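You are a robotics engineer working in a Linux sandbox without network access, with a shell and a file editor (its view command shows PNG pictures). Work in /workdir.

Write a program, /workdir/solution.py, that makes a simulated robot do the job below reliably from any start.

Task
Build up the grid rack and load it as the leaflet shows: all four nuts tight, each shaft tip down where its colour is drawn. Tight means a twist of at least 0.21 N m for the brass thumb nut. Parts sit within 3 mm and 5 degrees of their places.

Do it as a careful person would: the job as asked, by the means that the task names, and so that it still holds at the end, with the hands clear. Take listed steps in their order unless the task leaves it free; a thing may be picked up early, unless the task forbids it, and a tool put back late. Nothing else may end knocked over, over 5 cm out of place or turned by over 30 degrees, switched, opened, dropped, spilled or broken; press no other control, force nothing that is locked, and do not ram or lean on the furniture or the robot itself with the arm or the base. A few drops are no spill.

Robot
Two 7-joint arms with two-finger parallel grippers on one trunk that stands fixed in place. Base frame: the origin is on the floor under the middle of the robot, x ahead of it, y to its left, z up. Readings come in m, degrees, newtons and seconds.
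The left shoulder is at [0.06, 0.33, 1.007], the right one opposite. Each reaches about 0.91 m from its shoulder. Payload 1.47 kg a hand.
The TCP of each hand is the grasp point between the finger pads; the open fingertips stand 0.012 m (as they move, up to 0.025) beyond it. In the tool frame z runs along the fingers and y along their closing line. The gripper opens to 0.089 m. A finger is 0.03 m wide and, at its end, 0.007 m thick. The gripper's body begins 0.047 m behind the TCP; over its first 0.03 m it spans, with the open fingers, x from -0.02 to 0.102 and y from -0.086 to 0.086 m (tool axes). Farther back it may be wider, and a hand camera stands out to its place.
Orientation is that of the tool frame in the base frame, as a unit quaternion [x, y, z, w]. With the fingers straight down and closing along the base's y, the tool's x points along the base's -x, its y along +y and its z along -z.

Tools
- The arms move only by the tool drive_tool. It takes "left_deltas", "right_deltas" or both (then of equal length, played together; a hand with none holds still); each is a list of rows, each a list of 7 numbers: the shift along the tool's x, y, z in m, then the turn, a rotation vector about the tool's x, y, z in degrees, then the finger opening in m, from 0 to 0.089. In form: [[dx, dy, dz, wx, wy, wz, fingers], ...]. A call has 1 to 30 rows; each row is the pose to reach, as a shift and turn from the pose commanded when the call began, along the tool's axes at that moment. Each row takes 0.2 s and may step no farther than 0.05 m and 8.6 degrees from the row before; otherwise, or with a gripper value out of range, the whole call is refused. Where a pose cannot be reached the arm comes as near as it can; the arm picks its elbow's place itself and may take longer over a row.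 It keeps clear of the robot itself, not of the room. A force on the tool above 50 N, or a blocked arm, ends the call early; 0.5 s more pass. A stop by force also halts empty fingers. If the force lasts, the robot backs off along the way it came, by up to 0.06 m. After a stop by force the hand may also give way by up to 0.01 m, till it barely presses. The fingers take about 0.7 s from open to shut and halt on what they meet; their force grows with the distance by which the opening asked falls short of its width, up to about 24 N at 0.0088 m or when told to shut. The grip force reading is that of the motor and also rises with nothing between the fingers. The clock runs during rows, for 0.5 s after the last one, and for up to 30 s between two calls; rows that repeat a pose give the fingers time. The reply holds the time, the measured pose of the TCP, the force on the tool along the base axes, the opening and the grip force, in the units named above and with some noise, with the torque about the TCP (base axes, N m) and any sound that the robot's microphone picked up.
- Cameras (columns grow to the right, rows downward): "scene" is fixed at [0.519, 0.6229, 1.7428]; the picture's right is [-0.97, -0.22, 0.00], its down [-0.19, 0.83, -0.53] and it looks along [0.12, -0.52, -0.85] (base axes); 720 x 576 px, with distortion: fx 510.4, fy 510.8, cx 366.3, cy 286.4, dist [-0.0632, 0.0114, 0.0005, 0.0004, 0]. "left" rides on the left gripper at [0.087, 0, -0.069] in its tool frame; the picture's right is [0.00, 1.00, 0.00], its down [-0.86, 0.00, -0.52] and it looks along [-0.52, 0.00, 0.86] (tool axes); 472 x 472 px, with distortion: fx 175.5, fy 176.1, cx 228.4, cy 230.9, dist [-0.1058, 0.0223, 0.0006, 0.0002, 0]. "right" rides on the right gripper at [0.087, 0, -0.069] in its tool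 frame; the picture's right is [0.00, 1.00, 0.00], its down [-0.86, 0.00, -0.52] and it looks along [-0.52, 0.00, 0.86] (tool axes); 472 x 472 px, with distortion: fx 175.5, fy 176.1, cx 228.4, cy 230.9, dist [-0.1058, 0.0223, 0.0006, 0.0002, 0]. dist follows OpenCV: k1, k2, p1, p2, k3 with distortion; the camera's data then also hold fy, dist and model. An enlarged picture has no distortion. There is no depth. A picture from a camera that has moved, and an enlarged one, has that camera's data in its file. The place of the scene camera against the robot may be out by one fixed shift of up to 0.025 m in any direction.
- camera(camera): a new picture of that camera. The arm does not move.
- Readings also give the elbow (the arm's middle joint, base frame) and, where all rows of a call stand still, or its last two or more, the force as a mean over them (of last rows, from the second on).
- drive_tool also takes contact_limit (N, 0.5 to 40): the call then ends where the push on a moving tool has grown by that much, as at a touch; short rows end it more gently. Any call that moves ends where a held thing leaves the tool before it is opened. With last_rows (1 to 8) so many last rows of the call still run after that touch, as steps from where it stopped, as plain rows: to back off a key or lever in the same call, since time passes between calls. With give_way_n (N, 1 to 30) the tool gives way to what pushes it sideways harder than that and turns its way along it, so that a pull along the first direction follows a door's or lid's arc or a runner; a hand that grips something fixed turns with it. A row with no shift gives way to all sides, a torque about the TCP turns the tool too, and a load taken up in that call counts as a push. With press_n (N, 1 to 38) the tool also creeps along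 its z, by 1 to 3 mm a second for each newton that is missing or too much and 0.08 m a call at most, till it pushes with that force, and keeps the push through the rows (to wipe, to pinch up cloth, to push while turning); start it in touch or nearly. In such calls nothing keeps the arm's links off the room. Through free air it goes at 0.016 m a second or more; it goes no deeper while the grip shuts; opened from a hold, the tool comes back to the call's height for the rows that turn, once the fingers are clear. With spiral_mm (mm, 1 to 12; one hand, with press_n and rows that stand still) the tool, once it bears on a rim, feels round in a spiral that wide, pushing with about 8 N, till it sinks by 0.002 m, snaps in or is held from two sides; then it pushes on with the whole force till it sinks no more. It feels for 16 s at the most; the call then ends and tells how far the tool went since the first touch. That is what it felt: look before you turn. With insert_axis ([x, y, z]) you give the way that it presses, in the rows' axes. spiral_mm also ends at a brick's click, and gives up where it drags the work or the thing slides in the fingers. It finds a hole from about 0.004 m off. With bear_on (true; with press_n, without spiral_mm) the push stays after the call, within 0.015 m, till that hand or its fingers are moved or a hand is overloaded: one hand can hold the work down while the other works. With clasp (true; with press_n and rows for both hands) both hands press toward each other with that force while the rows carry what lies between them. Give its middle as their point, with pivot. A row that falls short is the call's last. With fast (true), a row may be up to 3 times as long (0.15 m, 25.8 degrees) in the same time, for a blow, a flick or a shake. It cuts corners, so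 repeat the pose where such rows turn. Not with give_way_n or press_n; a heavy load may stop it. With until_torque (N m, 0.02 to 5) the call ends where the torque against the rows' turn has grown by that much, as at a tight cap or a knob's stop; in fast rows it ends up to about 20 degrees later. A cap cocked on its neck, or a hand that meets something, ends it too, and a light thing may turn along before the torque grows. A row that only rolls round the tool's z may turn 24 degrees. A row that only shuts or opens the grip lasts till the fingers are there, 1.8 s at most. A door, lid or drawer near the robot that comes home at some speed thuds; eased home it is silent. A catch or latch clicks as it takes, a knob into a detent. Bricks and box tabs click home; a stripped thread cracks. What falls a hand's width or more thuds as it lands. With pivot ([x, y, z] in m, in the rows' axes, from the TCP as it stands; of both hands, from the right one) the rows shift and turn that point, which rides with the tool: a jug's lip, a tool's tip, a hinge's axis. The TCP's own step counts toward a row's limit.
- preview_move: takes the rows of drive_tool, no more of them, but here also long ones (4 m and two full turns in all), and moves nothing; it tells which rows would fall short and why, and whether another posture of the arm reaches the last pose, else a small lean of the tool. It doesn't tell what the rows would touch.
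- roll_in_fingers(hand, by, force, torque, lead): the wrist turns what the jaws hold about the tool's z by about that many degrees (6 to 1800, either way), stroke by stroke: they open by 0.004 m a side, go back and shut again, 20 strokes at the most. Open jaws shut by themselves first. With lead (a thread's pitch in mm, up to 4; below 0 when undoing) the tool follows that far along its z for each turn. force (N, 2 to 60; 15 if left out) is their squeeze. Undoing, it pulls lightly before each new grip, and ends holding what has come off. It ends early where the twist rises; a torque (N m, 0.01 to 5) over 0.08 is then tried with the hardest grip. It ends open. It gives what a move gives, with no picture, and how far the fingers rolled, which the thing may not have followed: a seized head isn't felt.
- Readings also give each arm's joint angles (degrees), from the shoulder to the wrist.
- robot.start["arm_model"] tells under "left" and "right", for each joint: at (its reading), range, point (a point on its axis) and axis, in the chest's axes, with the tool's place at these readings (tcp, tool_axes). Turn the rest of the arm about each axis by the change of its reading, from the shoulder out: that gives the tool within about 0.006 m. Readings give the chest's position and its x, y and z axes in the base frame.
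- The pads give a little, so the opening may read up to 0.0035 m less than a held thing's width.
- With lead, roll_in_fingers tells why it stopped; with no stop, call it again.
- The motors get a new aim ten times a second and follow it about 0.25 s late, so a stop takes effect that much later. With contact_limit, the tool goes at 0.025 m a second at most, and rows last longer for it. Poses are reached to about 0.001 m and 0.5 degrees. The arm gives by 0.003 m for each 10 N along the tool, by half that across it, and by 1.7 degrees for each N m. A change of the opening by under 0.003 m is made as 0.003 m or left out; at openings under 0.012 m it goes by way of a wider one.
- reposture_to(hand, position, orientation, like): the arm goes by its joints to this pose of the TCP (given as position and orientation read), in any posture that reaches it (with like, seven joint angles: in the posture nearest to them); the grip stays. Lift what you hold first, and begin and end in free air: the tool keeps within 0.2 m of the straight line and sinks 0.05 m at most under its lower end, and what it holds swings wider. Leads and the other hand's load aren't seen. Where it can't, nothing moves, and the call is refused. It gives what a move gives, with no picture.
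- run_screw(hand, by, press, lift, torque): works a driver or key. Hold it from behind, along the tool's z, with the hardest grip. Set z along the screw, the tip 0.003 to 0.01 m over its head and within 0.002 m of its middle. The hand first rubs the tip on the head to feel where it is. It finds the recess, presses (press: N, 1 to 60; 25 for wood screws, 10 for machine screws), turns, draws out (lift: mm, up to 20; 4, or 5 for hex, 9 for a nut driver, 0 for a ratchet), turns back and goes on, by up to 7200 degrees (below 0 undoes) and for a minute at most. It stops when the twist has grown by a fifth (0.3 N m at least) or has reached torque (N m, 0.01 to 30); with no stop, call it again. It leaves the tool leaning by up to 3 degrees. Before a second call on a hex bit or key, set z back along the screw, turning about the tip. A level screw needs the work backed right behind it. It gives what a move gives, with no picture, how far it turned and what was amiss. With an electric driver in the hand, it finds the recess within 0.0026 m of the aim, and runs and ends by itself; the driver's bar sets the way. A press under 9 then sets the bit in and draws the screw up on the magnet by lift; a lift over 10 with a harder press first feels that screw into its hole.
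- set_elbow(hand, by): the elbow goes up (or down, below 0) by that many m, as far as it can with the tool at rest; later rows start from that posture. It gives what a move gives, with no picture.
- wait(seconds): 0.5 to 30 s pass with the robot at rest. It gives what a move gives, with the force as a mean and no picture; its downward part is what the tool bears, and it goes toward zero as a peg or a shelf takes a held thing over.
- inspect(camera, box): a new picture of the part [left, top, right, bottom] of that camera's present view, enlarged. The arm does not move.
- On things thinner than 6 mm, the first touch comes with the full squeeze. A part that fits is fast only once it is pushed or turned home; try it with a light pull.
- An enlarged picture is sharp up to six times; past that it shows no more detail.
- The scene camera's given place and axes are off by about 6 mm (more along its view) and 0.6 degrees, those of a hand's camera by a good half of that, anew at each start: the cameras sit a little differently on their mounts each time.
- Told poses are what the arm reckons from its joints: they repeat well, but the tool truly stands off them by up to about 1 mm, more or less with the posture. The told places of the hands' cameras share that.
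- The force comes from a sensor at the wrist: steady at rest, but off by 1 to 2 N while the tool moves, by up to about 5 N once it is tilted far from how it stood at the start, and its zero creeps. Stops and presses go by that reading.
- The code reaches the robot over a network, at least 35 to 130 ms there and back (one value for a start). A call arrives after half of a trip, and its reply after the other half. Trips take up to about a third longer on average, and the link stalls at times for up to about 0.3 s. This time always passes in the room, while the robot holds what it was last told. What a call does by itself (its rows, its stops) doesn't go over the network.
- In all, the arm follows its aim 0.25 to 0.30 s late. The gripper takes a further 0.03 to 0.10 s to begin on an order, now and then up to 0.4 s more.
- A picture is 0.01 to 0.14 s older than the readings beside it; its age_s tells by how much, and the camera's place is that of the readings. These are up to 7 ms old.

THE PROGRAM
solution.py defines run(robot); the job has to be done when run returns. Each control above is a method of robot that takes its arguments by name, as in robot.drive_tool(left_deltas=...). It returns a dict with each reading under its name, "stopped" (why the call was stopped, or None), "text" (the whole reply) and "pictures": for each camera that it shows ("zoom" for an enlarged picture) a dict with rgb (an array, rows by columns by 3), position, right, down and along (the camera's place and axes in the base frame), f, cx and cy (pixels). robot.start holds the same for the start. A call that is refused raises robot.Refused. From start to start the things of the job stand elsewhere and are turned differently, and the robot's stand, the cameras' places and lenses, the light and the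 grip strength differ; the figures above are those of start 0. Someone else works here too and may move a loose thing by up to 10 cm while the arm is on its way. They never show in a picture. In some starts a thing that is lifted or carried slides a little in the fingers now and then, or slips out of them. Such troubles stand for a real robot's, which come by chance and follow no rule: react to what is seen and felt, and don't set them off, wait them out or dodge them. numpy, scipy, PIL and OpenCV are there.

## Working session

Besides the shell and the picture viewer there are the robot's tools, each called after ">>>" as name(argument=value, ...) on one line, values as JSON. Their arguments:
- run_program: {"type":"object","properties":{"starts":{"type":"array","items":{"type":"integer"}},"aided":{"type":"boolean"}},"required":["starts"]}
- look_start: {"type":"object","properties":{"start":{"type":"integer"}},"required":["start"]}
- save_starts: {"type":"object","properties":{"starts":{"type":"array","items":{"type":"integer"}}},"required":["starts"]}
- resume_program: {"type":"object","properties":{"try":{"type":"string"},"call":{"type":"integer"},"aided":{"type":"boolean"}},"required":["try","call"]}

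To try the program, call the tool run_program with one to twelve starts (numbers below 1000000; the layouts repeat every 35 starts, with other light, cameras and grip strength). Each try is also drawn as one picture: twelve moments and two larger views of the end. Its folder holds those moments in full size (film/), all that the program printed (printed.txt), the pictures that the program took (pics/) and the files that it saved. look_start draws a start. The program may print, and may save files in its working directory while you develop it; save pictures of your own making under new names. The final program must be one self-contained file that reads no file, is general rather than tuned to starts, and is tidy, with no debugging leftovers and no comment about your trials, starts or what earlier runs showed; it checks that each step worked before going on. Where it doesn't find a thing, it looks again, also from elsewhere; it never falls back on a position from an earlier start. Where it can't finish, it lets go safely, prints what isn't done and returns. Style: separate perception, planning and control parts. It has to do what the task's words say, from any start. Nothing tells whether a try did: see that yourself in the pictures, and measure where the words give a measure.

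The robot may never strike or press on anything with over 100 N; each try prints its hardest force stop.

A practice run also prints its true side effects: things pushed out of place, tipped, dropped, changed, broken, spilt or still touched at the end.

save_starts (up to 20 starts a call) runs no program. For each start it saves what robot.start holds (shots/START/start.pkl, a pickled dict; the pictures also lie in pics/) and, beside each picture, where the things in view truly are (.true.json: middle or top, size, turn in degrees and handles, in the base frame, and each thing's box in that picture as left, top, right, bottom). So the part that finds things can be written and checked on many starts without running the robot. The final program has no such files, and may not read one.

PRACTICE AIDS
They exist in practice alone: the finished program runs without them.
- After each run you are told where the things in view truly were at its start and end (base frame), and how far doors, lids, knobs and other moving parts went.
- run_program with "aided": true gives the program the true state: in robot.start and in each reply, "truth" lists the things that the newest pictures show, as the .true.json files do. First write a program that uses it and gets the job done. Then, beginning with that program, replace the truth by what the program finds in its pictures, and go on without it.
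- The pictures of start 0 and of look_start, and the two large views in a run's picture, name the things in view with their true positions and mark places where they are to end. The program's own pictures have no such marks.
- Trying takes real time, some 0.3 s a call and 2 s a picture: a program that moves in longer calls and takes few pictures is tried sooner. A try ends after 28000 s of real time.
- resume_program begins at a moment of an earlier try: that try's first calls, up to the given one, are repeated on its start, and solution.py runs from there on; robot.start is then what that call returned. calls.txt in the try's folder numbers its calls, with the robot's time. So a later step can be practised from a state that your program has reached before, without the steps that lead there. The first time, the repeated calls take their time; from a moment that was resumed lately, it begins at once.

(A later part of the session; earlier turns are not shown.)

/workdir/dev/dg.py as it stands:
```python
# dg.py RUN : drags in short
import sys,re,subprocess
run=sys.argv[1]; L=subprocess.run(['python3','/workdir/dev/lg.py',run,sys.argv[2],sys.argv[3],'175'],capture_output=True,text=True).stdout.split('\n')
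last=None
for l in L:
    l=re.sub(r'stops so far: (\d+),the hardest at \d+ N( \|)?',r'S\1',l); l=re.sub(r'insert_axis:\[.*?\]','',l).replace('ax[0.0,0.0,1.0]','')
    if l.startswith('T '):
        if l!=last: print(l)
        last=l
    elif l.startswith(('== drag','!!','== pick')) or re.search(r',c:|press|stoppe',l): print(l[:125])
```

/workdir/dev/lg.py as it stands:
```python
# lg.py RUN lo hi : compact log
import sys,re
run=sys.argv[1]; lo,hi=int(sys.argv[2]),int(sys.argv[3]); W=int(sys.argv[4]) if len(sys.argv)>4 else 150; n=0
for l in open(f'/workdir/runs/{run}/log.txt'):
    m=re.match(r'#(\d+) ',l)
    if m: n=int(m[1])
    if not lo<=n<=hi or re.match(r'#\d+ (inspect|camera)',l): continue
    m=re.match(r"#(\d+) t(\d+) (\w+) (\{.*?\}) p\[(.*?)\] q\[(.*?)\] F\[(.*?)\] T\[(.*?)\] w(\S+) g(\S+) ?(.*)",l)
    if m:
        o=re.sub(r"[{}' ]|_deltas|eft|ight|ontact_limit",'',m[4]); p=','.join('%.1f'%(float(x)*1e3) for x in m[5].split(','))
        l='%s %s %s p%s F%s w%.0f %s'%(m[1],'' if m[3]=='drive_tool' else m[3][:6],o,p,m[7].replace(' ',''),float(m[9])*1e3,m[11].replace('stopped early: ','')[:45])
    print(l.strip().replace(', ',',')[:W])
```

```bash
cd /workdir; grep -n "^def \|^class " src/c_plan.py | tr '\n' ' ' | cut -c1-4000; echo; sed -n '/^Drag = /,/^def turning_axes/p' src/c_plan.py; grep -n "hardest at" runs/032_start193/log.txt | awk -F'hardest at ' '{split($2,a," "); if(a[1]!=p){print; p=a[1]}}' | cut -c1-330
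```

```text
4:def tool_axes(yaw, tilt): 10:def tool_at(point, yaw, tilt, in_tool=(0.0, 0.0, 0.0)): 16:def fingertip(opening): 21:def finger_spheres(opening): 28:def hand_spheres(opening): 42:def pad_corners(opening, outward=FINGER_THICKNESS): 47:def part_spheres(part): 58:def skin(part): 68:def slab(frame, half, bottom, top): 72:def part_solids(part): 78:def depth_outside(points, solid): 87:def clearance(centres, radii, solids, enough=0.06): 104:def gaps(many, spheres, solids, enough=0.06): 114:class ArmModel: 266:class Bench: 373:def within_reach(model, pose, spare=EASY_REACH): 380:def rising(model, pose, height, slant=UP): 387:def squeeze(way, spheres, solids): 393:def escape(model, pose, spheres, bench): 405:def viewpoint(model, target, swing, slant, distance, bench): 418:def clear_route(model, joints, start, goal, spheres, bench): 440:def lowest_heights(spots, axes, spheres, bench): 453:def hazard(kind, points, bench): 469:def low_route(model, start, goal, kind, spheres, bench): 495:def withdrawn(pose, distance): 500:def standing(held, point, yaw): 506:def stud_stations(model, held, stud, length, depth): 522:def facing(tool): 527:def room(model, many, opening, bench): 534:def ease(model, many): 552:def holds(kind, width, opening, rows): 563:def nut_pads(tilt): 597:def grips(model, part, choice, bench, each=5): 621:def free_grips(models, part, choice, bench): 627:def any_holds(part): 636:def grip_space(models, part, bench): 646:def rests(part): 653:def set_down(model, part, held, opening, bench): 686:def transfers(models, part, bench): 705:def roomy_places(models, part, bench): 721:def tip_poses(model, point, opening, bench): 733:def bite(many, way): 739:def sweeps(model, starts, opening, way, length, bench, least): 750:def behind(touches, opening, part, way): 760:def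 drag_gains(models, part, bench): 775:def touches(model, part, bench): 788:def drags(models, part, bench, least): 811:def turning_axes(model, foot, bench): 828:def plate_hold(lean, tilt, depth): 834:def plate_over_studs(rack, pitch): 838:def plate_grip(model, plate, hold, bench): 849:def fitting_grip(model, plate, bench): 861:def shifting_grips(model, plate, bench): 869:def plate_pitch(model, held, rack): 874:def head_hold(model, seat): 881:def side_post(model, bench): 890:def handover(giver, taker, held, wanted, bench): 906:def search_pattern(yaw, step, rings): 

Drag = namedtuple("Drag", "side pose opening shift manner merit")
LEAST_SPACE = 0.0025
ROLLS = np.array([rotation(UP, roll) for roll in range(0, 360, 10)])


def holds(kind, width, opening, rows):
    """Holds from rows of a depth on the part's axis, the tool's tilt to it, the tool's point there and a merit."""
    poses = stacked([tool_at(-UP * depth, 0, tilt, point) for depth, tilt, point, _ in rows])
    free = gaps(poses, hand_spheres(width), part_solids(Part(kind, upright([0, 0, 0], 0)))) > 0.002
    return Holds(among(poses, free), np.array([row[3] for row in rows])[free], width, opening)


NUT_OPENING = 0.037
NUT_PAD_HEIGHT = 0.003


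def nut_pads(tilt):
    """The point of the tool frame that stands on a nut's axis, level with the pads' lowest corner."""
    inward = FINGER_HALF_WIDTH * np.clip(1 - abs(tilt) / 35, 0.1, 1)
    slope = np.radians(abs(tilt))
    return np.array([np.sign(tilt) * (inward * np.cos(slope) - FINGER_HALF_WIDTH), 0.0,
                     inward * np.sin(slope) + fingertip(2 * NUT_RADIUS)])


SPACER_OPENING = 0.045
HEAD_OPENING = 0.056
PAD_ENDS = [(x, 0.0, 0.0185) for x in (-0.008, 0.0, 0.008)]
# At this tilt the hand's camera looks straight down a spacer's bore.
SPACER_HOLDS = holds(SPACER, 2 * SPACER_RADIUS, SPACER_OPENING, [(0.014, 51.6, (0, 0, 0), 0.0)])
NUT_HOLDS = holds(NUT, 2 * NUT_RADIUS, NUT_OPENING,
                  [(NUT_HEIGHT - NUT_PAD_HEIGHT, tilt, nut_pads(tilt), -abs(tilt - 45) / 12) for tilt in range(10, 66, 5)])
HEAD_HOLDS = holds(SHAFTS["red"], 2 * HEAD_RADIUS, HEAD_OPENING, [(0.014, tilt, (0, 0, 0), -tilt / 5) for tilt in (50, 55, 60)])
BODY_HOLDS = holds(SHAFTS["red"], 2 * BODY_RADIUS, 0.048,
                   [(0.074, tilt, (0, 0, z), (90 - tilt) / 6 - z * 200) for tilt in range(90, 125, 5) for z in (-0.002, 0.006, 0.013)])
ANY_SPACER_HOLDS = holds(SPACER, 2 * SPACER_RADIUS, 0.036,
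                         [(depth, tilt, point, -depth * 30) for depth in (0.016, 0.035, 0.053)
                          for tilt in (-90, -75, -60, -45, 45, 60, 70, 80, 90, 105) for point in PAD_ENDS])
ANY_NUT_HOLDS = holds(NUT, 2 * NUT_RADIUS, NUT_OPENING,
                      [(NUT_DISC / 2, tilt, point, -abs(point[0]) * 50) for tilt in range(-180, 180, 10) for point in PAD_ENDS])
UPTURNED_NUT_HOLDS = holds(NUT, 2 * NUT_RADIUS, NUT_OPENING, [(0.002, 180 + tilt, nut_pads(tilt), 0.0) for tilt in range(-30, 76, 5)])
SHAFT_TILTS = (-90, -75, -60, -45, -35, 90, 105, 120, 135)
ANY_BODY_HOLDS = holds(SHAFTS["red"], 2 * BODY_RADIUS, 0.042,
                       [(depth, tilt, (0, 0, z), -z * 250 - (depth - 0.074) * 200) for depth in (0.074, 0.087, 0.098)
                        for tilt in SHAFT_TILTS for z in (0.006, 0.013, 0.018)])
# A shaft would swing if it were lifted by one of its ends, but it can be towed by them.
TOWING_HOLDS = [holds(SHAFTS["red"], width, width + 0.01,
                      [(depth, tilt, (0, 0, z), 0.0) for tilt in (*SHAFT_TILTS, -105, -120, -135, 45, 60, 75) for z in reaches])
                for depth, width, reaches in ((0.02, 0.044, (0.008, 0.018)), (0.12, 0.018, (0.017, 0.022)), (0.168, 0.014, (0.02, 0.024)))]


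def grips(model, part, choice, bench, each=5):
    """Ways for one arm to take a round part by these holds, a few of each, best first."""
    bench = bench.without(part)
    hold = np.tile(np.arange(len(choice.merits)), len(ROLLS))
    poses = compose(part.pose, Pose((choice.poses.p @ ROLLS.transpose(0, 2, 1)).reshape(-1, 3),
                                    (ROLLS[:, None] @ choice.poses.R).reshape(-1, 3, 3)))
    merit = choice.merits[hold] + ease(model, poses)
    lowest = poses.p[:, 2] + (poses.R[:, 2] @ pad_corners(choice.opening).T).min(1)
    able = np.nonzero((lowest > bench.table + 0.0015) & (poses.R[:, 2, 2] < 0.1) & (np.abs(poses.R[:, 2, 1]) < 0.7))[0]
    able = able[np.argsort(-np.minimum(room(model, among(poses, able), choice.opening, bench), 0.012) * 1000 - merit[able])]
    able = np.array([k for index in np.unique(hold[able]) for k in able[hold[able] == index][:each]], int)
    poses, merit = among(poses, able), merit[able]
    upward = UP - poses.R[:, :, 1] * poses.R[:, 2:, 1]
    found = []
    for back, rise in ((0.0, 0.045), (0.04, 0.025)):
        shift = upward * rise - poses.R[:, :, 2] * back
        space = np.min([room(model, shifted(poses, shift * share), choice.opening, bench) for share in (0, 0.3, 0.6, 1)], axis=0)
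        for k in range(len(able)):
            pose = among(poses, k)
            found.append(Grip(model.side, pose, shifted(pose, shift[k]), compose(inverse(pose), part.pose), choice.width,
                              choice.opening, space[k], min(space[k], 0.012) * 1000 + merit[k] - back * 10))
    return sorted(found, key=lambda grip: -grip.merit)


def free_grips(models, part, choice, bench):
    """The grips of these arms that have room, best first."""
    found = [grip for model in models for grip in grips(model, part, choice, bench) if grip.space > LEAST_SPACE]
    return sorted(found, key=lambda grip: -grip.merit)


def any_holds(part):
    """All the holds by which a round part may be moved, each with the part as seen from the end that they count from."""
    if part.kind == NUT:
        return [(part, NUT_HOLDS if part.lean < 15 else ANY_NUT_HOLDS if part.lean < 165 else UPTURNED_NUT_HOLDS)]
    if part.kind == SPACER:
        return [(part, ANY_SPACER_HOLDS), (part.reversed(), ANY_SPACER_HOLDS)]
    return [(part, ANY_BODY_HOLDS)]


def grip_space(models, part, bench):
    """How much room the roomiest grip on a round part leaves."""
    best = -1.0
    for (end, choice), model in itertools.product(any_holds(part), models):
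        options = [grip for grip in grips(model, end, choice, bench.without(part), 3) if grip.space > max(best, 0.0)][:24]
        able = model.able(stacked([grip.pose for grip in options]), bench.solids(part))
        best = max([best, *(grip.space for grip, good in zip(options, able) if good)])
    return best


def rests(part):
    """Leans at which a part may be set down to advantage, with their merits."""
    if part.kind == NUT:
        return [(lean, -abs(lean) / 8 - 6 * (abs(lean) > 35)) for lean in range(-100, 101, 10) if abs(lean) <= max(0, part.lean - 40)]
    return [(0, 0.0), (-90, -12.0), (90, -12.0)] if part.kind == SPACER else [(-90, 0.0), (90, 0.0)]


def set_down(model, part, held, opening, bench):
    """The best tool pose at which to set a held part down near the rack, and its merit.

    A nut that is left on its rim needs room for the next grip, which comes from straight above."""
    bench = bench.without(part)
    bench.fixtures = bench.finished().fixtures if part.kind == NUT else bench.fixtures
    tilt = np.degrees(np.arctan2(held.R[0, 2], -held.R[2, 2]))
    riding = Part(part.kind, held)
    spots = [(-0.133 - part.kind.stretches[0][2], y) for y in np.linspace(-0.2, 0.2, 17)]
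    spots += [(x, 0.22) for x in (-0.1, -0.06, -0.02) if part.kind == NUT]
    spots = np.array([bench.at(*spot, -TABLE_DEPTH) for spot in spots])
    best = None, -np.inf
    for lean, merit in rests(part):
        if not -30 <= wrapped(tilt + lean) <= 90:
            continue
        yaws = heading(bench.rack.R[:, 0]) + np.array(range(-90, 91, 30) if abs(lean) < 90 or part.kind == NUT else (-90, 90))
        axes = np.array([tool_axes(yaw, tilt + lean) for yaw in yaws])
        rest, pads = ((axes[0, 2] @ points.T).min() for points in (skin(riding), pad_corners(opening)))
        after = np.inf
        if part.kind == NUT and abs(lean) > 35:
            after = room(model, stacked([tool_at(spot + UP * 0.05, yaw, 0) for spot in spots for yaw in yaws]), opening, bench)
        for hover in max(0.0, rest - pads + 0.0015) + np.array([0.0, 0.004]):
            places = spots[:, None] - axes @ riding.middle * [1, 1, 0] + UP * (hover - rest)
            poses = Pose(places.reshape(-1, 3), np.tile(axes, (len(spots), 1, 1)))
            space = np.minimum(room(model, poses, opening, bench), gaps(poses, part_spheres(riding), bench.obstacles()) - 0.015)
            space = np.minimum(space, after)
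            merits = merit + np.minimum(space, 0.012) * 1000 + ease(model, poses) - hover * 500
            merits -= np.linalg.norm(poses.p - part.middle, axis=1) * 5 + np.where(space > LEAST_SPACE, 0, np.inf)
            if merits.max() > best[1]:
                best = among(poses, merits.argmax()), merits.max()
    return best


def transfers(models, part, bench):
    """Pairs of a grip on a part and a pose at which to set it down where it is better to take, best first."""
    found, bench = [], bench.without(part)
    for (end, choice), model in itertools.product(any_holds(part), models):
        downs = {}
        for grip in free_grips([model], end, choice, bench)[:100]:
            hold = tuple(np.round([*grip.held.p, *grip.held.R[:, 2]], 4))
            down, merit = downs[hold] = downs.get(hold) or set_down(model, end, grip.held, grip.opening, bench)
            if down is not None:
                found.append((grip.merit + merit, grip, down))
    return [(grip, down) for _, grip, down in sorted(found, key=lambda entry: -entry[0])]


DRAG_AXES = np.array([tool_axes(swing, tilt) @ rotation(UP, roll) for swing in range(-80, 81, 10)
                      for tilt in range(20, 66, 5) for roll in range(-90, 91, 10)])
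DRAG_STEP = 0.005
LEAST_DRAG_STEPS = 3


def roomy_places(models, part, bench):
    """The nearest few level shifts after which a part could be taken with ease. One that has room has to come nearer."""
    shifts = [level(yaw) * length for length in (0.025, 0.05, 0.08, 0.11, 0.15, 0.2) for yaw in range(0, 360, 30)]
    if bench.inward(part.middle) > 0.2 and grip_space(models, part, bench) > 0.005:
        shifts = [shift for shift in shifts if shift @ bench.rack.R[:, 0] < -0.04]
    found = []
    for shift in shifts:
        moved = Part(part.kind, shifted(part.pose, shift))
        if (clearance(skin(moved), 0.0, bench.obstacles()) > 0.004 and bench.inward(moved.middle) > 0.04
                and grip_space(models, moved, bench) > 0.007):
            found.append(shift)
        if len(found) == 3:
            break
    return np.reshape(found, (-1, 3))


def tip_poses(model, point, opening, bench):
    """The roomiest tool poses that bring the lowest corner of the fingertips to a point."""
    axes = rotation(UP, model.bearing(point)) @ DRAG_AXES
    corners = np.vstack([pad_corners(opening, 0.001), pad_corners(opening, 0.006)]) @ axes.transpose(0, 2, 1)
    weights = np.exp((corners[:, :, 2:].min(1, keepdims=True) - corners[:, :, 2:]) / 0.001)
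    poses = Pose(point - (corners * weights).sum(1) / weights.sum(1), axes)
    poses = among(poses, model.spare_reach(poses) > -0.01)
    space = room(model, poses, opening, bench)
    poses = among(poses, [k for k in np.argsort(-space, kind="stable")[:600] if space[k] > -0.012])
    return among(poses, np.nonzero(model.able(poses, bench.solids()))[0][:300])


def bite(many, way):
    """How steeply the fingertips' lowest corner stands against a bore's rim when it is drawn along a level way."""
    edges = many.R[:, :, [0, 2]] * np.sign(many.R[:, 2:, [0, 2]])
    return (edges[:, 2] / np.maximum(way @ edges, 0.5)).min(1)


def sweeps(model, starts, opening, way, length, bench, least):
    """For each step along a level way, the poses from which the hand has room to go that far, and that room."""
    space = room(model, shifted(starts, UP * 0.03), opening, bench)
    for far in np.arange(0, length + 1e-6, DRAG_STEP):
        space = np.minimum(space, room(model, shifted(starts, way * far), opening, bench))
        starts, space = among(starts, space > least), space[space > least]
        if not len(space):
            return
        yield far, starts, space


def behind(touches, opening, part, way):
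    """The poses moved from over a part's middle to its side, just clear of it, from where they push it along a level way."""
    line = part.middle - np.outer(np.arange(0, 0.12, 0.001), way)
    side = line[(clearance(line[:, None], 0.0, part_solids(part)) > 0.004).argmax()]
    shifts = side - part.middle - UP * 0.002 - np.outer(np.arange(0, 0.025, 0.003), way)
    fingers, solids = finger_spheres(opening), part_solids(part)
    free = np.array([[gaps(shifted(touches, shift + UP * rise), fingers, solids) > 0.002 for rise in (0.0, 0.012)] for shift in shifts]).all(1)
    return among(shifted(touches, shifts[free.argmax(0)]), free.any(0))


def drag_gains(models, part, bench):
    """For each level way, what is gained by shifting a part no, one, two and more steps along it; the best way first."""
    goals, points = roomy_places(models, part, bench), skin(part)
    ways = []
    for way in map(level, range(0, 360, 15)) if len(goals) else []:
        shifts = np.outer(np.arange(0, 0.12, DRAG_STEP), way)
        space = clearance(points + shifts[:, None], 0.0, bench.obstacles())
        free = (space > min(0.002, space[0] - 0.001)) & (bench.inward(part.middle + shifts) > min(0.04, bench.inward(part.middle) - 0.001))
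        worth = 0.5 * np.minimum(space, 0.03) - np.linalg.norm(goals - shifts[:, None], axis=2).min(1)
        gains = (worth - worth[0])[np.logical_and.accumulate(free)]
        if len(gains) > LEAST_DRAG_STEPS:
            ways.append((way, gains))
    return sorted(ways, key=lambda entry: -entry[1][LEAST_DRAG_STEPS:].max())


def touches(model, part, bench):
    """Triples of a manner of dragging a part, an opening, and the tool poses that come into question for them."""
    for opening in (0.012, 0.045, 0.085):
        poses = tip_poses(model, part.middle + UP * 0.005, opening, bench)
        yield "push", opening, poses
        if part.kind == NUT and abs(part.lean - 90) > 75:
            yield "hook", opening, poses
    for choice in TOWING_HOLDS if part.kind.colour in SHAFTS else []:
        poses = [grip.pose for grip in grips(model, part, choice, bench) if grip.space > -0.003][:150]
        if poses:
            yield "tow", choice.opening, among(stacked(poses), model.able(stacked(poses), bench.solids()))


def drags(models, part, bench, least):
    """Ways to shift a part toward more room that leave the hand at least this much, best first."""
    bench = bench.without(part)
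    options = [(model, *touch) for model in models for touch in touches(model, part, bench)]
    found = []
    for way, gains in drag_gains(models, part, bench):
        if sum(drag.merit > gains[LEAST_DRAG_STEPS:].max() + 0.02 for drag in found) > 30:
            break
        for model, manner, opening, starts in options:
            length = (len(gains) - 1) * DRAG_STEP
            if manner == "push":
                starts, length = behind(starts, opening, part, way), min(length, 0.04)
            elif manner == "hook":
                starts = among(starts, bite(starts, way) > 0.5)
            for far, able, space in sweeps(model, starts, opening, way, length, bench, least) if len(starts.p) else []:
                steps = round(far / DRAG_STEP)
                merits = np.minimum(space, 0.006) * 3 + gains[max(0, steps - (manner == "push"))]
                merits += np.minimum(bite(able, way), 1.0) * 0.02 if manner == "hook" else 0.02 * (manner == "tow") + 0.01
                found += [Drag(model.side, among(able, k), opening, way * far, manner, merits[k])
                          for k in np.argsort(-merits)[:6:3] if steps >= LEAST_DRAG_STEPS]
    return sorted(found, key=lambda drag: -drag.merit)


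def turning_axes(model, foot, bench):
513:#360 t845 drive_tool {'left_deltas': 6} p[0.7922, 0.1575, 0.7854] q[32, 88, -19, 20, -40, 77, 90] F[124.7, -29.7, -39.3] T[2.31, 2.38, 5.16] w0.0892 g0.7 stops so far: 1, the hardest at 140 N | stopped in row 4 (left hand): the force on the tool passed its limit at 140 N (the readings are from after the stop); the commanded 
516:#363 t851 drive_tool {'left_deltas': 16} p[0.7912, 0.1662, 0.7921] q[30, 80, -16, 31, -36, 72, 82] F[94.1, -36.4, 42.3] T[0.21, 1.11, 3.12] w0.0892 g1.3 stops so far: 4, the hardest at 146 N | stopped in row 5 (left hand): the force on the tool passed its limit at 146 N (the readings are from after the stop); the commanded p
```

```bash
cd /workdir; ls runs/032_start193/ runs/032_start193/pics | head -20; cat dev/v.py; cat dev/t33.py; sed -n 1,112p src/c_plan.py; sed -n 266,440p src/c_plan.py
```

```text
runs/032_start193/:
bench.pkl
calls.txt
film
film.png
log.txt
pics
printed.txt
solution.py
views.pkl

runs/032_start193/pics:
000_left.json
000_left.png
000_right.json
000_right.png
000_scene.json
000_scene.png
001_scene.json
001_scene.png
# v.py run n n n ... : montage of stored views
exec(open('/workdir/dev/tk.py').read())
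import sys
ims=[];W=int(os.environ.get('W',340))
for a in sys.argv[1:]:
    if 'start' in a: V=views(a); continue
    im=cv2.resize(mkview(V[int(a)]).rgb.clip(0,255).astype(np.uint8),(W,W),interpolation=cv2.INTER_AREA); cv2.putText(im,a,(4,14),0,.5,(255,255,0)); ims.append(im)
c=int(os.environ.get('C',4)); c=min(c,len(ims)); ims+=[ims[0]*0]*(-len(ims)%c)
Image.fromarray(np.vstack([np.hstack(ims[k:k+c]) for k in range(0,len(ims),c)])).save('/workdir/pics/a.png')
exec(open('/workdir/dev/tk.py').read())
import sys
B=benches('031_start228'); b=B[sorted(B)[4]]
others=[p for p in b.loose if not(p.kind==NUT and p.pose.p[0]>.8 and p.pose.p[1]>0)]
part=int(sys.argv[1])
for y in np.arange(.12,.055,-.01)[part::2]:
    row=[]
    for x in (.11,.12,.13,.14):
        p=Part(NUT,upright(b.at(x,y,-TABLE_DEPTH+NUT_HEIGHT),0)); b.loose=others+[p]; t0=time.time()
        D=drags(M[:1],p,b,.0015); s=''
        for narrow in (True,False):
            d=next((d for d in D if (d.opening<.05)==narrow),None)
            s+='%-22s'%('-' if d is None else '%s%d(%d,%d)%d'%(d.manner[0],d.opening*1e3,*(d.shift[:2]*1e3),d.merit*1e3))
        row.append(s)
    print('%4.0f'%(y*1e3),'|'.join(row),'%.0f'%(time.time()-t0),flush=True)
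# ---------------------------------------------------------------------------
# Planning
# ---------------------------------------------------------------------------
def tool_axes(yaw, tilt):
    """The tool with its camera on top and its closing line level, leaning from
    straight down by tilt so that it points toward the heading yaw."""
    return rotation(UP, yaw) @ rotation([0, 1, 0], -tilt) @ np.diag([1.0, -1.0, -1.0])


def tool_at(point, yaw, tilt, in_tool=(0.0, 0.0, 0.0)):
    """The tool pose that brings a point of the tool frame to the given point."""
    axes = tool_axes(yaw, tilt)
    return Pose(np.asarray(point, float) - axes @ np.asarray(in_tool, float), axes)


def fingertip(opening):
    """How far the fingertips stand beyond the TCP; they swing on links."""
    return np.sqrt(0.055 ** 2 - (opening / 2 - 0.009) ** 2) - 0.030


def finger_spheres(opening):
    tip, half = fingertip(opening), opening / 2
    pads = [(x, half + 0.0035, tip - back, 0.004) for x in (-0.0115, 0.0, 0.0115) for back in (0.0035, 0.013, 0.024, 0.035)]
    backs = [(0.0, half + 0.007, tip - back, 0.008) for back in (0.02, 0.032)]
    return np.vstack([np.array(pads + backs) * [1, side, 1, 1] for side in (-1, 1)])


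def hand_spheres(opening):
    """The hand without its fingers as rows of x, y, z and radius in the tool frame."""
    tip, half = fingertip(opening), opening / 2
    middle = [(0.090, 0, -0.073, 0.022), (0.060, 0, -0.095, 0.014), (0.040, 0, -0.098, 0.014), (-0.046, 0, -0.094, 0.022), (-0.046, 0, -0.115, 0.022),
              (0, 0, -0.069, 0.023), (0, 0, -0.165, 0.042), (0, 0, -0.205, 0.044), (0, 0, -0.245, 0.046),
              (0, -0.044, -0.172, 0.011)]
    links = [(0, half + 0.011, tip - 0.047, 0.013), (0, half + 0.025, tip - 0.062, 0.013),
             (0, 0.0495 + 0.65 * half, -0.041 - 0.72 * half, 0.011)]
    housing = [(x, y, -0.058, 0.013) for x in (-0.011, 0.011) for y in (0.005, 0.015, 0.027, 0.04)]
    housing += [(x, y, -0.0495, 0.005) for x in (-0.0175, 0.0175) for y in (0.005, 0.015, 0.025, 0.035)]
    housing += [(0, 0.028, -0.082, 0.027), (0, 0.022, -0.104, 0.033), (0, 0.012, -0.130, 0.040)]
    return np.vstack([middle, *(np.array(links + housing) * [1, side, 1, 1] for side in (-1, 1))])


def pad_corners(opening, outward=FINGER_THICKNESS):
    return np.array([(x * FINGER_HALF_WIDTH, y * (opening / 2 + outward), fingertip(opening))
                     for x in (-1, 1) for y in (-1, 1)])


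def part_spheres(part):
    """Spheres all over a part."""
    if part.kind == PLATE:
        return np.array([[*at(part.pose, x * PLATE_HALF[0], y * PLATE_HALF[1]), 0.012]
                         for x in np.linspace(-0.9, 0.9, 9) for y in np.linspace(-0.93, 0.93, 13)])
    if part.kind == NUT:
        return np.array([[*point, NUT_HEIGHT / 2] for point in placed(part.pose, ring(0.0075, z=-0.0065, count=6))])
    return np.array([[*at(part.pose, 0, 0, -depth), radius] for top, bottom, radius in part.kind.stretches
                     for depth in np.linspace(top + 0.8 * radius, bottom - 0.8 * radius, int((bottom - top) / radius / 1.2))])


def skin(part):
    """Points all over a round part."""
    return np.vstack([placed(part.pose, ring(radius, z=-depth, count=12)) for top, bottom, radius in part.kind.stretches
                      for depth in np.linspace(top, bottom, int((bottom - top) / 0.012) + 2)])


# A box has three half sizes; a cylinder has a radius and half its length.
Solid = namedtuple("Solid", "frame half")


def slab(frame, half, bottom, top):
    return Solid(Pose(at(frame, 0, 0, (bottom + top) / 2), frame.R), np.array([*half, (top - bottom) / 2]))


def part_solids(part):
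    if part.kind == PLATE:
        return [slab(part.pose, PLATE_HALF, -PLATE_THICKNESS, 0.0)]
    return [slab(part.pose, [radius], -bottom, -top) for top, bottom, radius in part.kind.stretches]


def depth_outside(points, solid):
    local = (points - solid.frame.p) @ solid.frame.R
    if len(solid.half) == 2:
        local = np.stack([np.hypot(local[..., 0], local[..., 1]), local[..., 2]], -1)
    out = np.abs(local) - solid.half
    beyond = np.maximum(out, 0)
    return np.sqrt(np.einsum("...i,...i", beyond, beyond)) + np.minimum(out.max(-1), 0)


def clearance(centres, radii, solids, enough=0.06):
    """The least gap between spheres (the last axis but one) and the solids, where that is less than enough."""
    points = centres.reshape(-1, 3)
    radii = np.broadcast_to(radii, centres.shape[:-1]).ravel()
    gap = np.full(len(points), enough)
    lows, highs = points.T - radii - enough, points.T + radii + enough
    lowest, highest = lows.min(1, initial=np.inf), highs.max(1, initial=-np.inf)
    for solid in solids:
        extent = np.abs(solid.frame.R) @ solid.half[[0, -2, -1]]
        low, high = solid.frame.p - extent, solid.frame.p + extent
        if (low < highest).all() and (high > lowest).all():
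            near = np.nonzero((lows[2] < high[2]) & (lows[1] < high[1]) & (highs[1] > low[1]))[0]
            near = near[(lows[0, near] < high[0]) & (highs[0, near] > low[0])]
            gap[near] = np.minimum(gap[near], depth_outside(points[near], solid) - radii[near])
    return gap.reshape(centres.shape[:-1]).min(-1)


def gaps(many, spheres, solids, enough=0.06):
    """The clearance of spheres that ride on the tool, for each of many poses."""
    return clearance(many.p[:, None] + spheres[:, :3] @ many.R.transpose(0, 2, 1), spheres[:, 3], solids, enough)


# Spheres along the forearm: how far back from the wrist, how far aside, and the radius.
FOREARM = [(0.0, -0.035, 0.047), (0.0, 0.052, 0.046), (0.055, 0.055, 0.042), (0.11, 0.035, 0.044),
           (0.17, 0.005, 0.052), (0.24, 0.0, 0.056), (0.31, 0.0, 0.056)]

class Bench:
    """Where the things are."""

    def __init__(self, rack):
        self.rack = rack
        self.fixtures = {}
        self.plate_stand = None
        self.loose, self.built, self.lost = [], [], []

    @property
    def table(self):
        return self.rack.p[2] - TABLE_DEPTH

    def at(self, x, y, z):
        return at(self.rack, x, y, z)

    def inward(self, points):
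        """How far points lie from the table's front edge."""
        return (points - self.rack.p) @ self.rack.R[:, 0] - TABLE_FRONT

    def obstacles(self, but=None):
        """All that stands on the table, but for one part."""
        solids = [slab(self.rack, PLATE_HALF, -TABLE_DEPTH, 0), slab(self.rack, (0.075, 0.148), -TABLE_DEPTH, -0.01)]
        solids += [slab(upright(self.at(*corner, 0), 0), [STUD_RADIUS], 0, STUD_HEIGHT) for corner in CORNERS]
        solids.append(slab(self.rack, NEST_HALF, -TABLE_DEPTH, FLANGE_HEIGHT - TABLE_DEPTH))
        solids += [solid for fixture in self.fixtures.values() for solid in fixture]
        return solids + [solid for part in self.loose + self.built if part is not but for solid in part_solids(part)]

    def solids(self, but=None):
        return [slab(self.rack, (1.0, 1.0), -0.2, -TABLE_DEPTH), *self.obstacles(but)]

    def without(self, part):
        bench = copy.copy(self)
        bench.loose = [other for other in self.loose if other is not part]
        return bench

    def finished(self):
        """The bench as it will be once the grid plate is on the rack."""
        bench = copy.copy(self)
        bench.loose = [part for part in self.loose if part.kind not in (SPACER, PLATE)]
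        bench.fixtures = {**self.fixtures, "rack": [slab(self.rack, PLATE_HALF, 0, DECK_HEIGHT)]}
        return bench

    def enter(self, parts):
        """Takes newly seen parts for loose ones."""
        self.loose = apart(self.built + parts + self.loose)[len(self.built):]

    def lose(self, part):
        """Notes that a loose part has to be seen again before it counts as anywhere."""
        self.loose.remove(part)
        self.lost.append(part)

    def enter_holders(self):
        """Notes the pegs, the stand and the tray in which the parts are laid out."""
        solids = self.fixtures["holders"] = []

        def block(point, yaw, half, height):
            solids.append(slab(upright(np.append(point[:2], self.table), yaw), half, 0, height))

        for part in self.loose:
            if part.kind == SPACER:
                block(part.middle, heading(self.rack.R[:, 0]), (0.018, 0.033), SPACER_STAND_HEIGHT)
                block(part.middle, 0, [STUD_RADIUS], 0.038)
            elif part.kind == PLATE:
                self.plate_stand = upright(part.pose.p, wrapped(heading(part.pose.R[:, 0]), 180))
                for y, half in ((-0.04, (0.08, 0.006)), (0.04, (0.08, 0.006)), (0.0, (0.006, 0.04))):
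                    block(at(part.pose, 0, y), heading(part.pose.R[:, 0]), half, PLATE_STAND_HEIGHT)
            elif part.kind != NUT:
                for depth, half, height in ((0.004, 0.004, 0.028), (0.1665, 0.0065, 0.045), (0.087, 0.087, 0.003)):
                    block(at(part.pose, 0, 0, -depth), heading(part.pose.R[:, 2]), (half, 0.029), height)

    def explains(self, sighting, kind):
        """Whether the leaflet, or a known part that looks alike, lies on a line of sight."""
        alike = [part for part in self.loose + self.built
                 if part.kind == kind or (kind == SPACER and part.kind.colour in SHAFTS)]
        if clearance(sighting.line, 0.0, [solid for part in alike for solid in part_solids(part)]) < -0.001:
            return True
        return clearance(sighting.line, 0.0, self.fixtures.get("leaflet", [])) < 0.0

    def hover(self, part):
        """How high a round part would hover over what it rests on; below zero if sunk into it. It may stand in a cell."""
        points = skin(part)
        over_cells = np.linalg.norm(placed(inverse(self.rack), points)[:, None, :2] - CELLS, axis=2).min(1) < CELL_RADIUS
        gap = clearance(points[:, None], 0.0, self.obstacles())[~over_cells].min(initial=np.inf)
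        return min(gap, points[:, 2].min() - self.table)

    def likeliest(self, candidates):
        """Of pairs of a quality and a newly seen part, the best that is no known part and rests on something."""
        rated = []
        for quality, part in candidates:
            misfit = 0.0 if part.kind.colour in SHAFTS else abs(self.hover(part))
            if misfit < 0.009 and part in apart(self.built + self.loose + [part]):
                rated.append((quality - 20 * max(0.0, misfit - 0.002), part))
        return max(rated, key=lambda entry: entry[0], default=(0.0, None))

    def settled(self, part):
        """A round part that is seen about on the table, laid right onto it."""
        if part.kind == NUT and abs(part.lean - 90) > 78:
            axis = UP * np.sign(part.pose.R[2, 2])
            part = Part(NUT, pointing(part.middle + axis * NUT_HEIGHT / 2, axis))
        sunk = self.table - skin(part)[:, 2].min()
        return Part(part.kind, shifted(part.pose, UP * sunk)) if sunk > (-0.005 if part.kind == NUT else 0.0) else part


EASY_REACH = 0.016


def within_reach(model, pose, spare=EASY_REACH):
    """A pose drawn toward the shoulder till the arm has this much reach to spare."""
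    for _ in range(4):
        pose = shifted(pose, min(0.0, model.spare_reach(pose) - spare) * level(model.bearing(pose.p)))
    return pose


def rising(model, pose, height, slant=UP):
    """A way from a pose up to a height, at first as straight as the arm's reach allows."""
    rises = np.linspace(0, height - pose.p[2], int(max(0.0, height - pose.p[2]) / 0.035 + 1.9))[1:]
    spares = np.minimum(EASY_REACH, max(0.002, model.spare_reach(pose)) + 0.15 * np.maximum(0.0, rises - 0.1))
    return [pose] + [within_reach(model, shifted(pose, slant * rise), spare) for rise, spare in zip(rises, spares)]


def squeeze(way, spheres, solids):
    """How much closer than it has to the tool comes to anything along a way."""
    gap = gaps(stacked([way[0], *along(way, 0.008, 3.0)]), spheres, solids)
    return max(0.0, min(0.006, gap[0] - 0.001, gap[-1] - 0.001) - gap.min())


def escape(model, pose, spheres, bench):
    """The direction in which the tool best rises from a pose: straight up, or slanting where that is too tight."""
    best, least = UP, np.inf
    for slant in [UP] + [UP + level(yaw) * slope for slope in (0.15, 0.35, 0.7) for yaw in range(0, 360, 45)]:
        tight = squeeze(rising(model, pose, bench.table + 0.3, slant), spheres, bench.solids())
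        if tight < least:
            best, least = slant, tight
        if not least:
            break
    return best


def viewpoint(model, target, swing, slant, distance, bench):
    """A free tool pose whose camera sees the target from about this far, slanting from straight down."""
    yaw = model.bearing(target) + swing
    lens = target + rotation(level(yaw - 90), slant) @ UP * distance
    for tilt in range(int(15 + slant), 66, 5):
        pose = tool_at(lens, yaw, tilt, CAMERA_IN_TOOL)
        if model.spare_reach(pose) > 0.03:
            break
    spheres = np.vstack([finger_spheres(FULL_OPENING), hand_spheres(FULL_OPENING)])
    poses = stacked([within_reach(model, shifted(pose, UP * rise)) for rise in np.arange(0, 0.25, 0.03)])
    return among(poses, np.minimum(gaps(poses, spheres, bench.solids()), 0.03).argmax())


def clear_route(model, joints, start, goal, spheres, bench):
    """The lowest way from start to goal that keeps the arm and its load well clear."""
    solids = bench.solids()
    ends = stacked([start, goal])
    narrow = gaps(ends, spheres, solids) - 0.002
    slants = [escape(model, pose, spheres, bench) for pose in (start, goal)]
    for height in np.arange(min(ends.p[:, 2]), bench.table + 0.45, 0.03):
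        up, down = rising(model, start, height, slants[0]), rising(model, goal, height, slants[1])[::-1]
        across = stacked(between(up[-1], down[0], 0.01, 3.0))
        away = np.linalg.norm(across.p[:, None] - ends.p, axis=2)
        if (gaps(across, spheres, solids) >= np.minimum(0.02, (narrow + away / 5).min(1))).all():
            track, _ = model.follow(joints[None], along(up + down, 0.04, 8.0))
            links = clearance(*model.link_spheres(track[:, 0]), solids)
            if links.min() > min(0.015, links[0] - 0.005, links[-1] - 0.005):
                break
    return up + down


ROUTE_STEP = 0.015
ROUTE_MARGIN = 0.012


def lowest_heights(spots, axes, spheres, bench):
```

```bash
cd /workdir; export OMP_NUM_THREADS=1; nproc; (python dev/t33.py 0 > /tmp/a0 & python dev/t33.py 1 > /tmp/a1; wait); sort -rn /tmp/a0 /tmp/a1; for r in 031_start158 031_start193; do echo $r; python dev/dg.py $r 45 420 | cut -c1-100 | head -44; done
```

```text
1
 120 -                     h85(9,33)65           |h12(11,43)72          p85(24,24)50          |h12(25,43)96          h85(0,50)85           |h45(0,50)71           h85(0,50)70            4
 110 p45(3,-14)16          h85(11,43)67          |h12(0,80)80           -                     |h12(0,50)83           h85(0,50)75           |h45(0,50)80           h85(0,50)80            3
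 100 p12(3,-14)9           p85(3,-14)10          |h12(0,110)101         p85(7,-12)14          |h12(-12,21)38         -                     |p12(0,-15)11          -                      6
  90 p12(0,15)24           -                     |p12(3,14)26           -                     |h45(-3,-14)14         -                     |h12(-3,-14)17         -                      7
  80 p12(0,25)31           -                     |h45(3,14)42           -                     |h45(-3,14)39          -                     |h12(-10,10)39         -                      3
  70 h12(10,17)44          -                     |h12(10,10)52          h85(3,14)40           |h12(-3,14)44          -                     |h12(-7,12)45          -                      6
  60 h12(12,21)52          -                     |h12(12,21)61          -                     |h12(0,20)52           -                     |h12(-6,24)52          -                      3
031_start158
== drag [nut[829.1,131.1,747.9] ]
T thumb nut [0.83,0.13,0.748] yaw -48.0 tilt 3 [0.739,0.757]
50  l:30,c:12.0 p800.3,121.3,868.4 F-0.8,1.0,0.0 w85 stopped in row 25 (left hand): CONTACT
!! drag the left hand did not get where it was sent (stopped in row 25 (left hand): the force on the
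== drag [nut[829.1,131.1,747.9] ]
56  l:30,c:12.0 p825.8,82.3,848.6 F2.8,-0.7,0.7 w85 stopped in row 27 (left hand): CONTACT
!! drag the left hand did not get where it was sent (stopped in row 27 (left hand): the force on the
== drag [nut[829.1,131.1,747.9] ]
59  l:20,c:12.0 p755.5,150.0,883.5 F-0.2,0.4,-0.2 w89
67  l:14,c:3.0 p793.4,141.2,787.0 F-0.2,-0.2,0.2 w85
68  l:7,c:8.0 p798.2,124.1,788.2 F-3.8,3.1,0.8 w85
70  l:7,c:12.0 p798.1,124.8,819.3 F-0.4,-0.5,-0.1 w85
72  l:27,c:12.0 p742.9,152.5,1034.4 F-0.2,0.3,-0.3 w89
T thumb nut [0.831,0.119,0.748] yaw -53.0 tilt 3 [0.739,0.756]
== drag [nut[831.7,120.4,747.9] ]
90  l:17,c:3.0 p804.0,148.3,785.7 F1.0,0.3,0.2 w85 stopped in row 17 (left hand): CONTACT
91  l:4,c:3.0 p804.6,147.5,785.2 F0.0,0.7,1.0 w85 stopped in row 4 (left hand): CONTACT
92  l:9,press_n:5.0,,c:15.0 p808.0,158.7,782.9 F-4.9,-5.8,5.0 w86
93  l:7,c:12.0 p806.8,160.2,784.2 F0.1,0.6,1.4 w85 stopped in row 2 (left hand): CONTACT
94  l:13 p802.0,163.7,790.5 F15.9,-4.0,-5.5 w86 S1 stoppe
95  l:14 p801.6,165.0,790.6 F14.2,-2.8,-6.0 w89 S2 stoppe
96  l:29,c:12.0 p801.3,165.2,790.8 F11.9,-2.7,-4.3 w89 S2 stoppe
!! seek the left hand did not get where it was sent (stopped in row 1 (left hand): the force on the 
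97  l:10 p798.8,163.9,795.7 F0.4,-1.1,-0.5 w89 S3 stoppe
T thumb nut [0.832,0.133,0.748] yaw -50.0 tilt 3 [0.739,0.756]
== drag [nut[833.4,134.4,747.9] ]
120  l:15,c:3.0 p844.2,156.4,785.7 F0.2,-0.5,-0.3 w45 S3
121  l:7,c:8.0 p844.5,136.6,786.2 F0.2,-0.4,-0.3 w45 S3
123  l:7,c:12.0 p835.6,138.9,814.1 F5.0,-1.0,0.8 w45 S3 stoppe
124  l:1 p835.0,140.3,830.7 F-0.1,-0.5,0.3 w45 S4 stoppe
125  l:27,c:12.0 p747.4,157.2,1033.7 F0.1,-0.1,-0.6 w89 S4
T thumb nut [0.832,0.119,0.748] yaw -58.0 tilt 3 [0.739,0.756]
== drag [nut[833.3,120.8,747.9] ]
147  l:17,c:3.0 p832.5,114.1,785.0 F2.2,-0.2,-0.4 w12 S4 stoppe
148  l:8,press_n:5.0,,c:15.0 p839.1,120.0,783.7 F-0.8,-0.5,0.8 w12 S5
149  l:7,c:12.0 p839.4,119.6,813.7 F0.4,0.0,-0.8 w12 S5
150  l:28,c:12.0 p837.8,107.0,821.8 F6.2,-4.7,-2.1 w88 S5 stoppe
!! seek the left hand did not get where it was sent (stopped in row 2 (left hand): the force on the 
153  l:22,c:12.0 p749.2,147.3,1037.0 F0.0,-0.3,-0.5 w89 S5
T thumb nut [0.839,0.125,0.747] yaw -61.0 tilt 0 [0.74,0.755]
== drag [nut[840.6,127.1,747.9] ]
173  l:30,c:12.0 p844.6,140.5,810.4 F0.5,-0.3,-0.3 w12 S5
174  l:1,c:12.0 p844.6,140.6,810.4 F0.6,-0.4,-0.3 w12 S5
178  l:18,c:3.0 p845.1,141.5,782.4 F0.0,-1.1,1.0 w11 S5 stoppe
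031_start193
== drag [nut[828.7,128.7,746.6] ]
T thumb nut [0.83,0.13,0.748] yaw -48.0 tilt 3 [0.739,0.757]
50  l:30,c:12.0 p788.4,123.6,863.7 F-1.0,1.2,2.1 w85 stopped in row 26 (left hand): CONTACT
!! drag the left hand did not get where it was sent (stopped in row 26 (left hand): the force on the
== drag [nut[828.7,128.7,746.6] ]
56  l:30,c:12.0 p825.3,81.9,850.7 F4.2,-2.0,0.4 w85 stopped in row 27 (left hand): CONTACT
!! drag the left hand did not get where it was sent (stopped in row 27 (left hand): the force on the
== drag [nut[828.7,128.7,746.6] ]
63  l:30,c:12.0 p787.4,135.2,831.4 F1.2,0.2,0.2 w85
64  l:5,c:12.0 p787.6,135.4,816.1 F0.7,0.5,-0.5 w85
68  l:14,c:3.0 p787.1,136.9,786.3 F0.5,0.5,-0.1 w85
69  l:7,c:8.0 p795.1,122.7,786.8 F-0.5,0.9,-0.4 w85 stopped in row 7 (left hand): CONTACT
70  l:2,c:8.0 p795.4,122.9,786.9 F0.2,0.9,-0.4 w85 stopped in row 2 (left hand): CONTACT
71  l:2,c:8.0 p795.1,122.7,786.3 F0.5,0.6,-0.1 w85 stopped in row 2 (left hand): CONTACT
73  l:7,c:12.0 p795.0,122.6,816.1 F-0.2,2.0,-1.3 w85
75  l:28,c:12.0 p743.4,149.1,1033.7 F0.9,0.0,0.0 w89
T thumb nut [0.833,0.118,0.748] yaw -55.0 tilt 3 [0.739,0.756]
== drag [nut[832.9,117.6,746.6] ]
96  l:18,c:3.0 p843.6,99.3,790.8 F1.7,-0.2,0.7 w45 stopped in row 12 (left hand): CONTACT
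97  l:9,press_n:5.0,,c:15.0 p847.0,109.0,788.5 F0.0,1.7,3.0 w45 stopped in row 9 (left hand): CONTAC
98  l:7,c:12.0 p837.8,109.5,817.9 F0.5,0.0,0.4 w45
100  l:30,c:12.0 p837.9,106.4,855.9 F1.5,-3.6,1.0 w89 stopped in row 2 (left hand): CONTACT
!! seek the left hand did not get where it was sent (stopped in row 2 (left hand): the force on the 
103  l:16,c:12.0 p747.8,144.3,1034.5 F0.4,0.1,0.3 w89
== drag [nut[832.8,117.6,746.6] ]
122  l:18,c:3.0 p805.7,145.7,783.8 F0.7,0.1,1.6 w85 stopped in row 18 (left hand): CONTACT
123  l:9,press_n:5.0,,c:15.0 p810.1,156.6,782.3 F-4.6,-7.4,4.2 w85
124  l:7,c:12.0 p806.3,160.7,784.8 F0.2,-0.4,0.6 w85 stopped in row 3 (left hand): CONTACT
126  l:26,c:12.0 p747.1,141.3,1033.8 F0.4,0.0,0.4 w89
T thumb nut [0.834,0.133,0.747] yaw -54.0 tilt 0 [0.74,0.755]
== drag [nut[834.1,132.5,746.6] ]
148  l:15,c:3.0 p838.6,153.8,784.7 F0.4,0.2,0.0 w44
149  l:7,c:8.0 p843.7,134.6,784.4 F0.7,0.2,0.1 w45
151  l:7,c:12.0 p834.1,139.0,811.1 F1.0,0.1,-0.2 w44 stopped in row 6 (left hand): CONTACT
153  l:30,c:12.0 p746.8,153.3,1032.6 F0.1,-0.1,0.5 w89
T thumb nut [0.839,0.119,0.747] yaw -61.0 tilt 0 [0.74,0.755]
== drag [nut[838.8,118.4,746.6] ]
250  l:30,c:12.0 p837.6,113.8,871.1 F-1.3,-0.7,1.2 w12 stopped in row 26 (left hand): CONTACT
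!! drag the left hand did not get where it was sent (stopped in row 26 (left hand): the force on the
== drag [nut[838.8,118.4,746.6] ]
253  l:16,c:12.0 p765.4,137.8,941.7 F0.2,-0.1,0.3 w89
259  l:17,c:3.0 p846.5,95.9,782.0 F0.6,-0.1,1.0 w45 stopped in row 17 (left hand): CONTACT
260  l:4,c:3.0 p846.4,96.2,781.9 F0.2,-0.2,1.4 w45 stopped in row 4 (left hand): CONTACT
261  l:4,c:3.0 p846.3,96.2,781.9 F-0.1,0.1,1.4 w45 stopped in row 4 (left hand): CONTACT
```

```bash
cd /workdir; python dev/dg.py 032_start158 45 750 | cut -c1-110 | head -60; cat dev/t34.py
```

```text
== drag [nut[825.1,129.2,747.8] ]
T thumb nut [0.83,0.13,0.748] yaw -48.0 tilt 3 [0.739,0.757]
54  l:14,c:3.0 p797.1,143.8,790.2 F-0.4,-0.2,-0.1 w85
55  l:8,c:8.0 p797.5,130.7,789.7 F-2.3,2.8,0.2 w85
57  l:14,c:12.0 p798.6,130.7,789.8 F-0.7,-0.1,0.2 w85 stopped in row 3 (left hand): CONTACT
T thumb nut [0.829,0.122,0.748] yaw -50.0 tilt 3 [0.739,0.757]
== drag [nut[830.6,124.1,747.8] ]
80  l:18,c:3.0 p802.5,152.9,786.3 F0.4,0.7,-0.4 w85 stopped in row 17 (left hand): CONTACT
81  l:4,c:3.0 p803.2,152.5,784.6 F0.0,1.0,1.9 w85
82  l:13,press_n:5.0,,c:10.0 p806.4,160.2,783.0 F-2.4,1.2,1.5 w85 stopped in row 13 (left hand): CONTACT
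83  l:14,c:12.0 p807.1,159.6,822.7 F0.5,0.8,-0.4 w85
T thumb nut [0.832,0.132,0.748] yaw -49.0 tilt 3 [0.739,0.756]
== drag [nut[833.4,134.0,747.8] ]
107  l:15,c:3.0 p807.3,142.4,790.1 F-0.1,-0.4,0.3 w85
108  l:8,c:8.0 p803.4,127.7,789.9 F0.1,-0.2,-0.2 w85
110  l:14,c:12.0 p804.0,127.7,829.5 F-0.3,-0.5,-0.3 w85
T thumb nut [0.829,0.123,0.748] yaw -47.0 tilt 3 [0.739,0.757]
== drag [nut[830.5,125.3,747.8] ]
200  l:30,c:12.0 p830.1,119.9,888.6 F0.5,0.0,-0.8 w12
201  l:13,c:12.0 p829.9,119.4,813.6 F0.7,0.1,-0.8 w12
204  l:18,c:3.0 p830.4,119.7,789.1 F2.0,-0.2,-0.4 w12 stopped in row 11 (left hand): CONTACT
205  l:10,press_n:5.0,,c:10.0 p836.2,122.4,784.7 F0.0,0.4,1.6 w12 stopped in row 9 (left hand): CONTACT
206  l:14,c:12.0 p836.1,122.1,824.6 F0.6,0.2,-0.7 w12
T thumb nut [0.829,0.123,0.748] yaw -49.0 tilt 3 [0.739,0.757]
== drag [nut[830.6,125.0,747.8] ]
296  l:30,c:12.0 p842.9,113.7,892.0 F0.6,-0.1,-0.9 w45
297  l:13,c:12.0 p843.3,113.4,817.7 F0.7,-0.3,-0.6 w45
301  l:17,c:3.0 p844.9,114.1,790.9 F2.1,-0.3,0.1 w44 stopped in row 15 (left hand): CONTACT
302  l:11,press_n:5.0,,c:10.0 p858.4,112.4,789.3 F-2.1,-0.3,5.5 w45
303  l:14,c:12.0 p859.1,113.4,824.3 F0.7,0.0,-0.9 w45
T thumb nut [0.831,0.124,0.748] yaw -50.0 tilt 3 [0.739,0.756]
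== drag [nut[831.9,125.3,747.8] ]
394  l:30,c:12.0 p849.6,122.9,868.2 F0.3,-1.0,0.0 w12
395  l:11,c:12.0 p849.7,122.4,808.0 F0.5,-1.0,0.0 w12
398  l:14,c:3.0 p851.0,123.0,779.7 F1.2,-1.1,2.4 w12
399  l:8,c:8.0 p843.1,135.4,778.1 F1.3,-1.3,2.3 w13
401  l:14,c:12.0 p843.0,134.7,817.9 F0.4,-1.0,0.1 w12
T thumb nut [0.828,0.128,0.748] yaw -43.0 tilt 4 [0.739,0.757]
== drag [nut[829.5,129.9,747.8] ]
491  l:30,c:12.0 p833.3,161.1,854.1 F0.9,-0.8,0.0 w12
492  l:9,c:12.0 p833.4,161.4,808.9 F0.5,-1.1,-0.1 w12
496  l:14,c:3.0 p834.2,160.4,779.5 F0.4,-0.9,0.1 w12
497  l:8,c:8.0 p837.7,146.8,779.6 F0.4,-0.6,0.1 w12
499  l:14,c:12.0 p837.4,146.7,820.0 F0.4,-0.9,-0.1 w12
T thumb nut [0.83,0.118,0.748] yaw -44.0 tilt 3 [0.739,0.757]
== drag [nut[831.0,119.6,747.8] ]
591  l:15,c:3.0 p834.2,97.5,783.2 F1.3,-1.4,1.4 w12
592  l:8,c:8.0 p833.6,111.7,782.9 F4.7,-3.8,1.3 w11
594  l:14,c:12.0 p833.4,111.4,823.3 F0.9,-0.5,-0.8 w12
T thumb nut [0.828,0.132,0.748] yaw -40.0 tilt 4 [0.739,0.757]
== drag [nut[829.2,134.3,747.8] ]
684  l:30,c:12.0 p799.3,123.4,863.3 F-0.8,-0.3,0.0 w85 stopped in row 27 (left hand): CONTACT
!! drag the left hand did not get where it was sent (stopped in row 27 (left hand): the force on the tool chan
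== drag [nut[829.2,134.3,747.8] ]
690  l:12,c:12.0 p794.0,126.6,829.8 F0.4,-1.2,-0.2 w85 stopped in row 9 (left hand): CONTACT
!! drag the left hand did not get where it was sent (stopped in row 9 (left hand): the force on the tool chang
== drag [nut[829.2,134.3,747.8] ]
698  l:30,c:12.0 p799.2,123.7,862.4 F1.0,-1.4,0.0 w85 stopped in row 27 (left hand): CONTACT
!! drag the left hand did not get where it was sent (stopped in row 27 (left hand): the force on the tool chan
== drag [nut[829.2,134.3,747.8] ]
import sys; sys.argv=['','n']+sys.argv[1:]
__name__='x'
exec(open('/workdir/dev/t26.py').read())
t00=time.time()
while time.time()-t00<float(sys.argv[3]):
    n=int(rng.choice([18,18,18,4,8,15])); x=rng.choice([.11,.11,rng.uniform(.11,.15)]); y=rng.choice([.1,rng.uniform(.04,.13),rng.uniform(-.14,.04)])
    b=true_bench(n); b.loose=[p for p in b.loose if p.kind!=NUT]; xy=b.rack.p[:2]+[x,y]; out=''; others=list(b.loose); t0=time.time()
    for it in range(10):
        p=rest(xy+rng.normal(0,.001,2),0,0,b); b.loose=others+[p]
        if grip_space(M,p,b.finished())>=.004: out+='FREE'; break
        pairs=transfers(M,p,b); dn={id(g):d for g,d in pairs}
        g=workable(p,[g for g,_ in pairs],lambda g:[shifted(dn[id(g)],UP*.1),dn[id(g)]],b)
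        if g: out+='T%s sp%.1f'%(g.side[0],g.space*1e3); break
        d,least=next(((d,least) for least in (.0015,-.002) for d in drags(M,p,b,least)[:12] if A[d.side].best_posture([d.pose,shifted(d.pose,d.shift)],b.solids(),A[d.side].zero)[1]<50),(None,0))
        if d is None: out+='STUCK'; break
        out+='%s%s%d(%d,%d) '%(d.manner[0],'!'*(least<0),d.opening*1e3,*(d.shift[:2]*1e3)); xy=xy+(d.shift-unit(d.shift)*(.004 if d.manner=='push' else .002))[:2]+rng.normal(0,.0015,2); xy[0]=max(xy[0],b.rack.p[0]+.108)
    print(n,'%d,%d'%(x*1e3,y*1e3),out,'%.0fs'%(time.time()-t0),flush=True)
```

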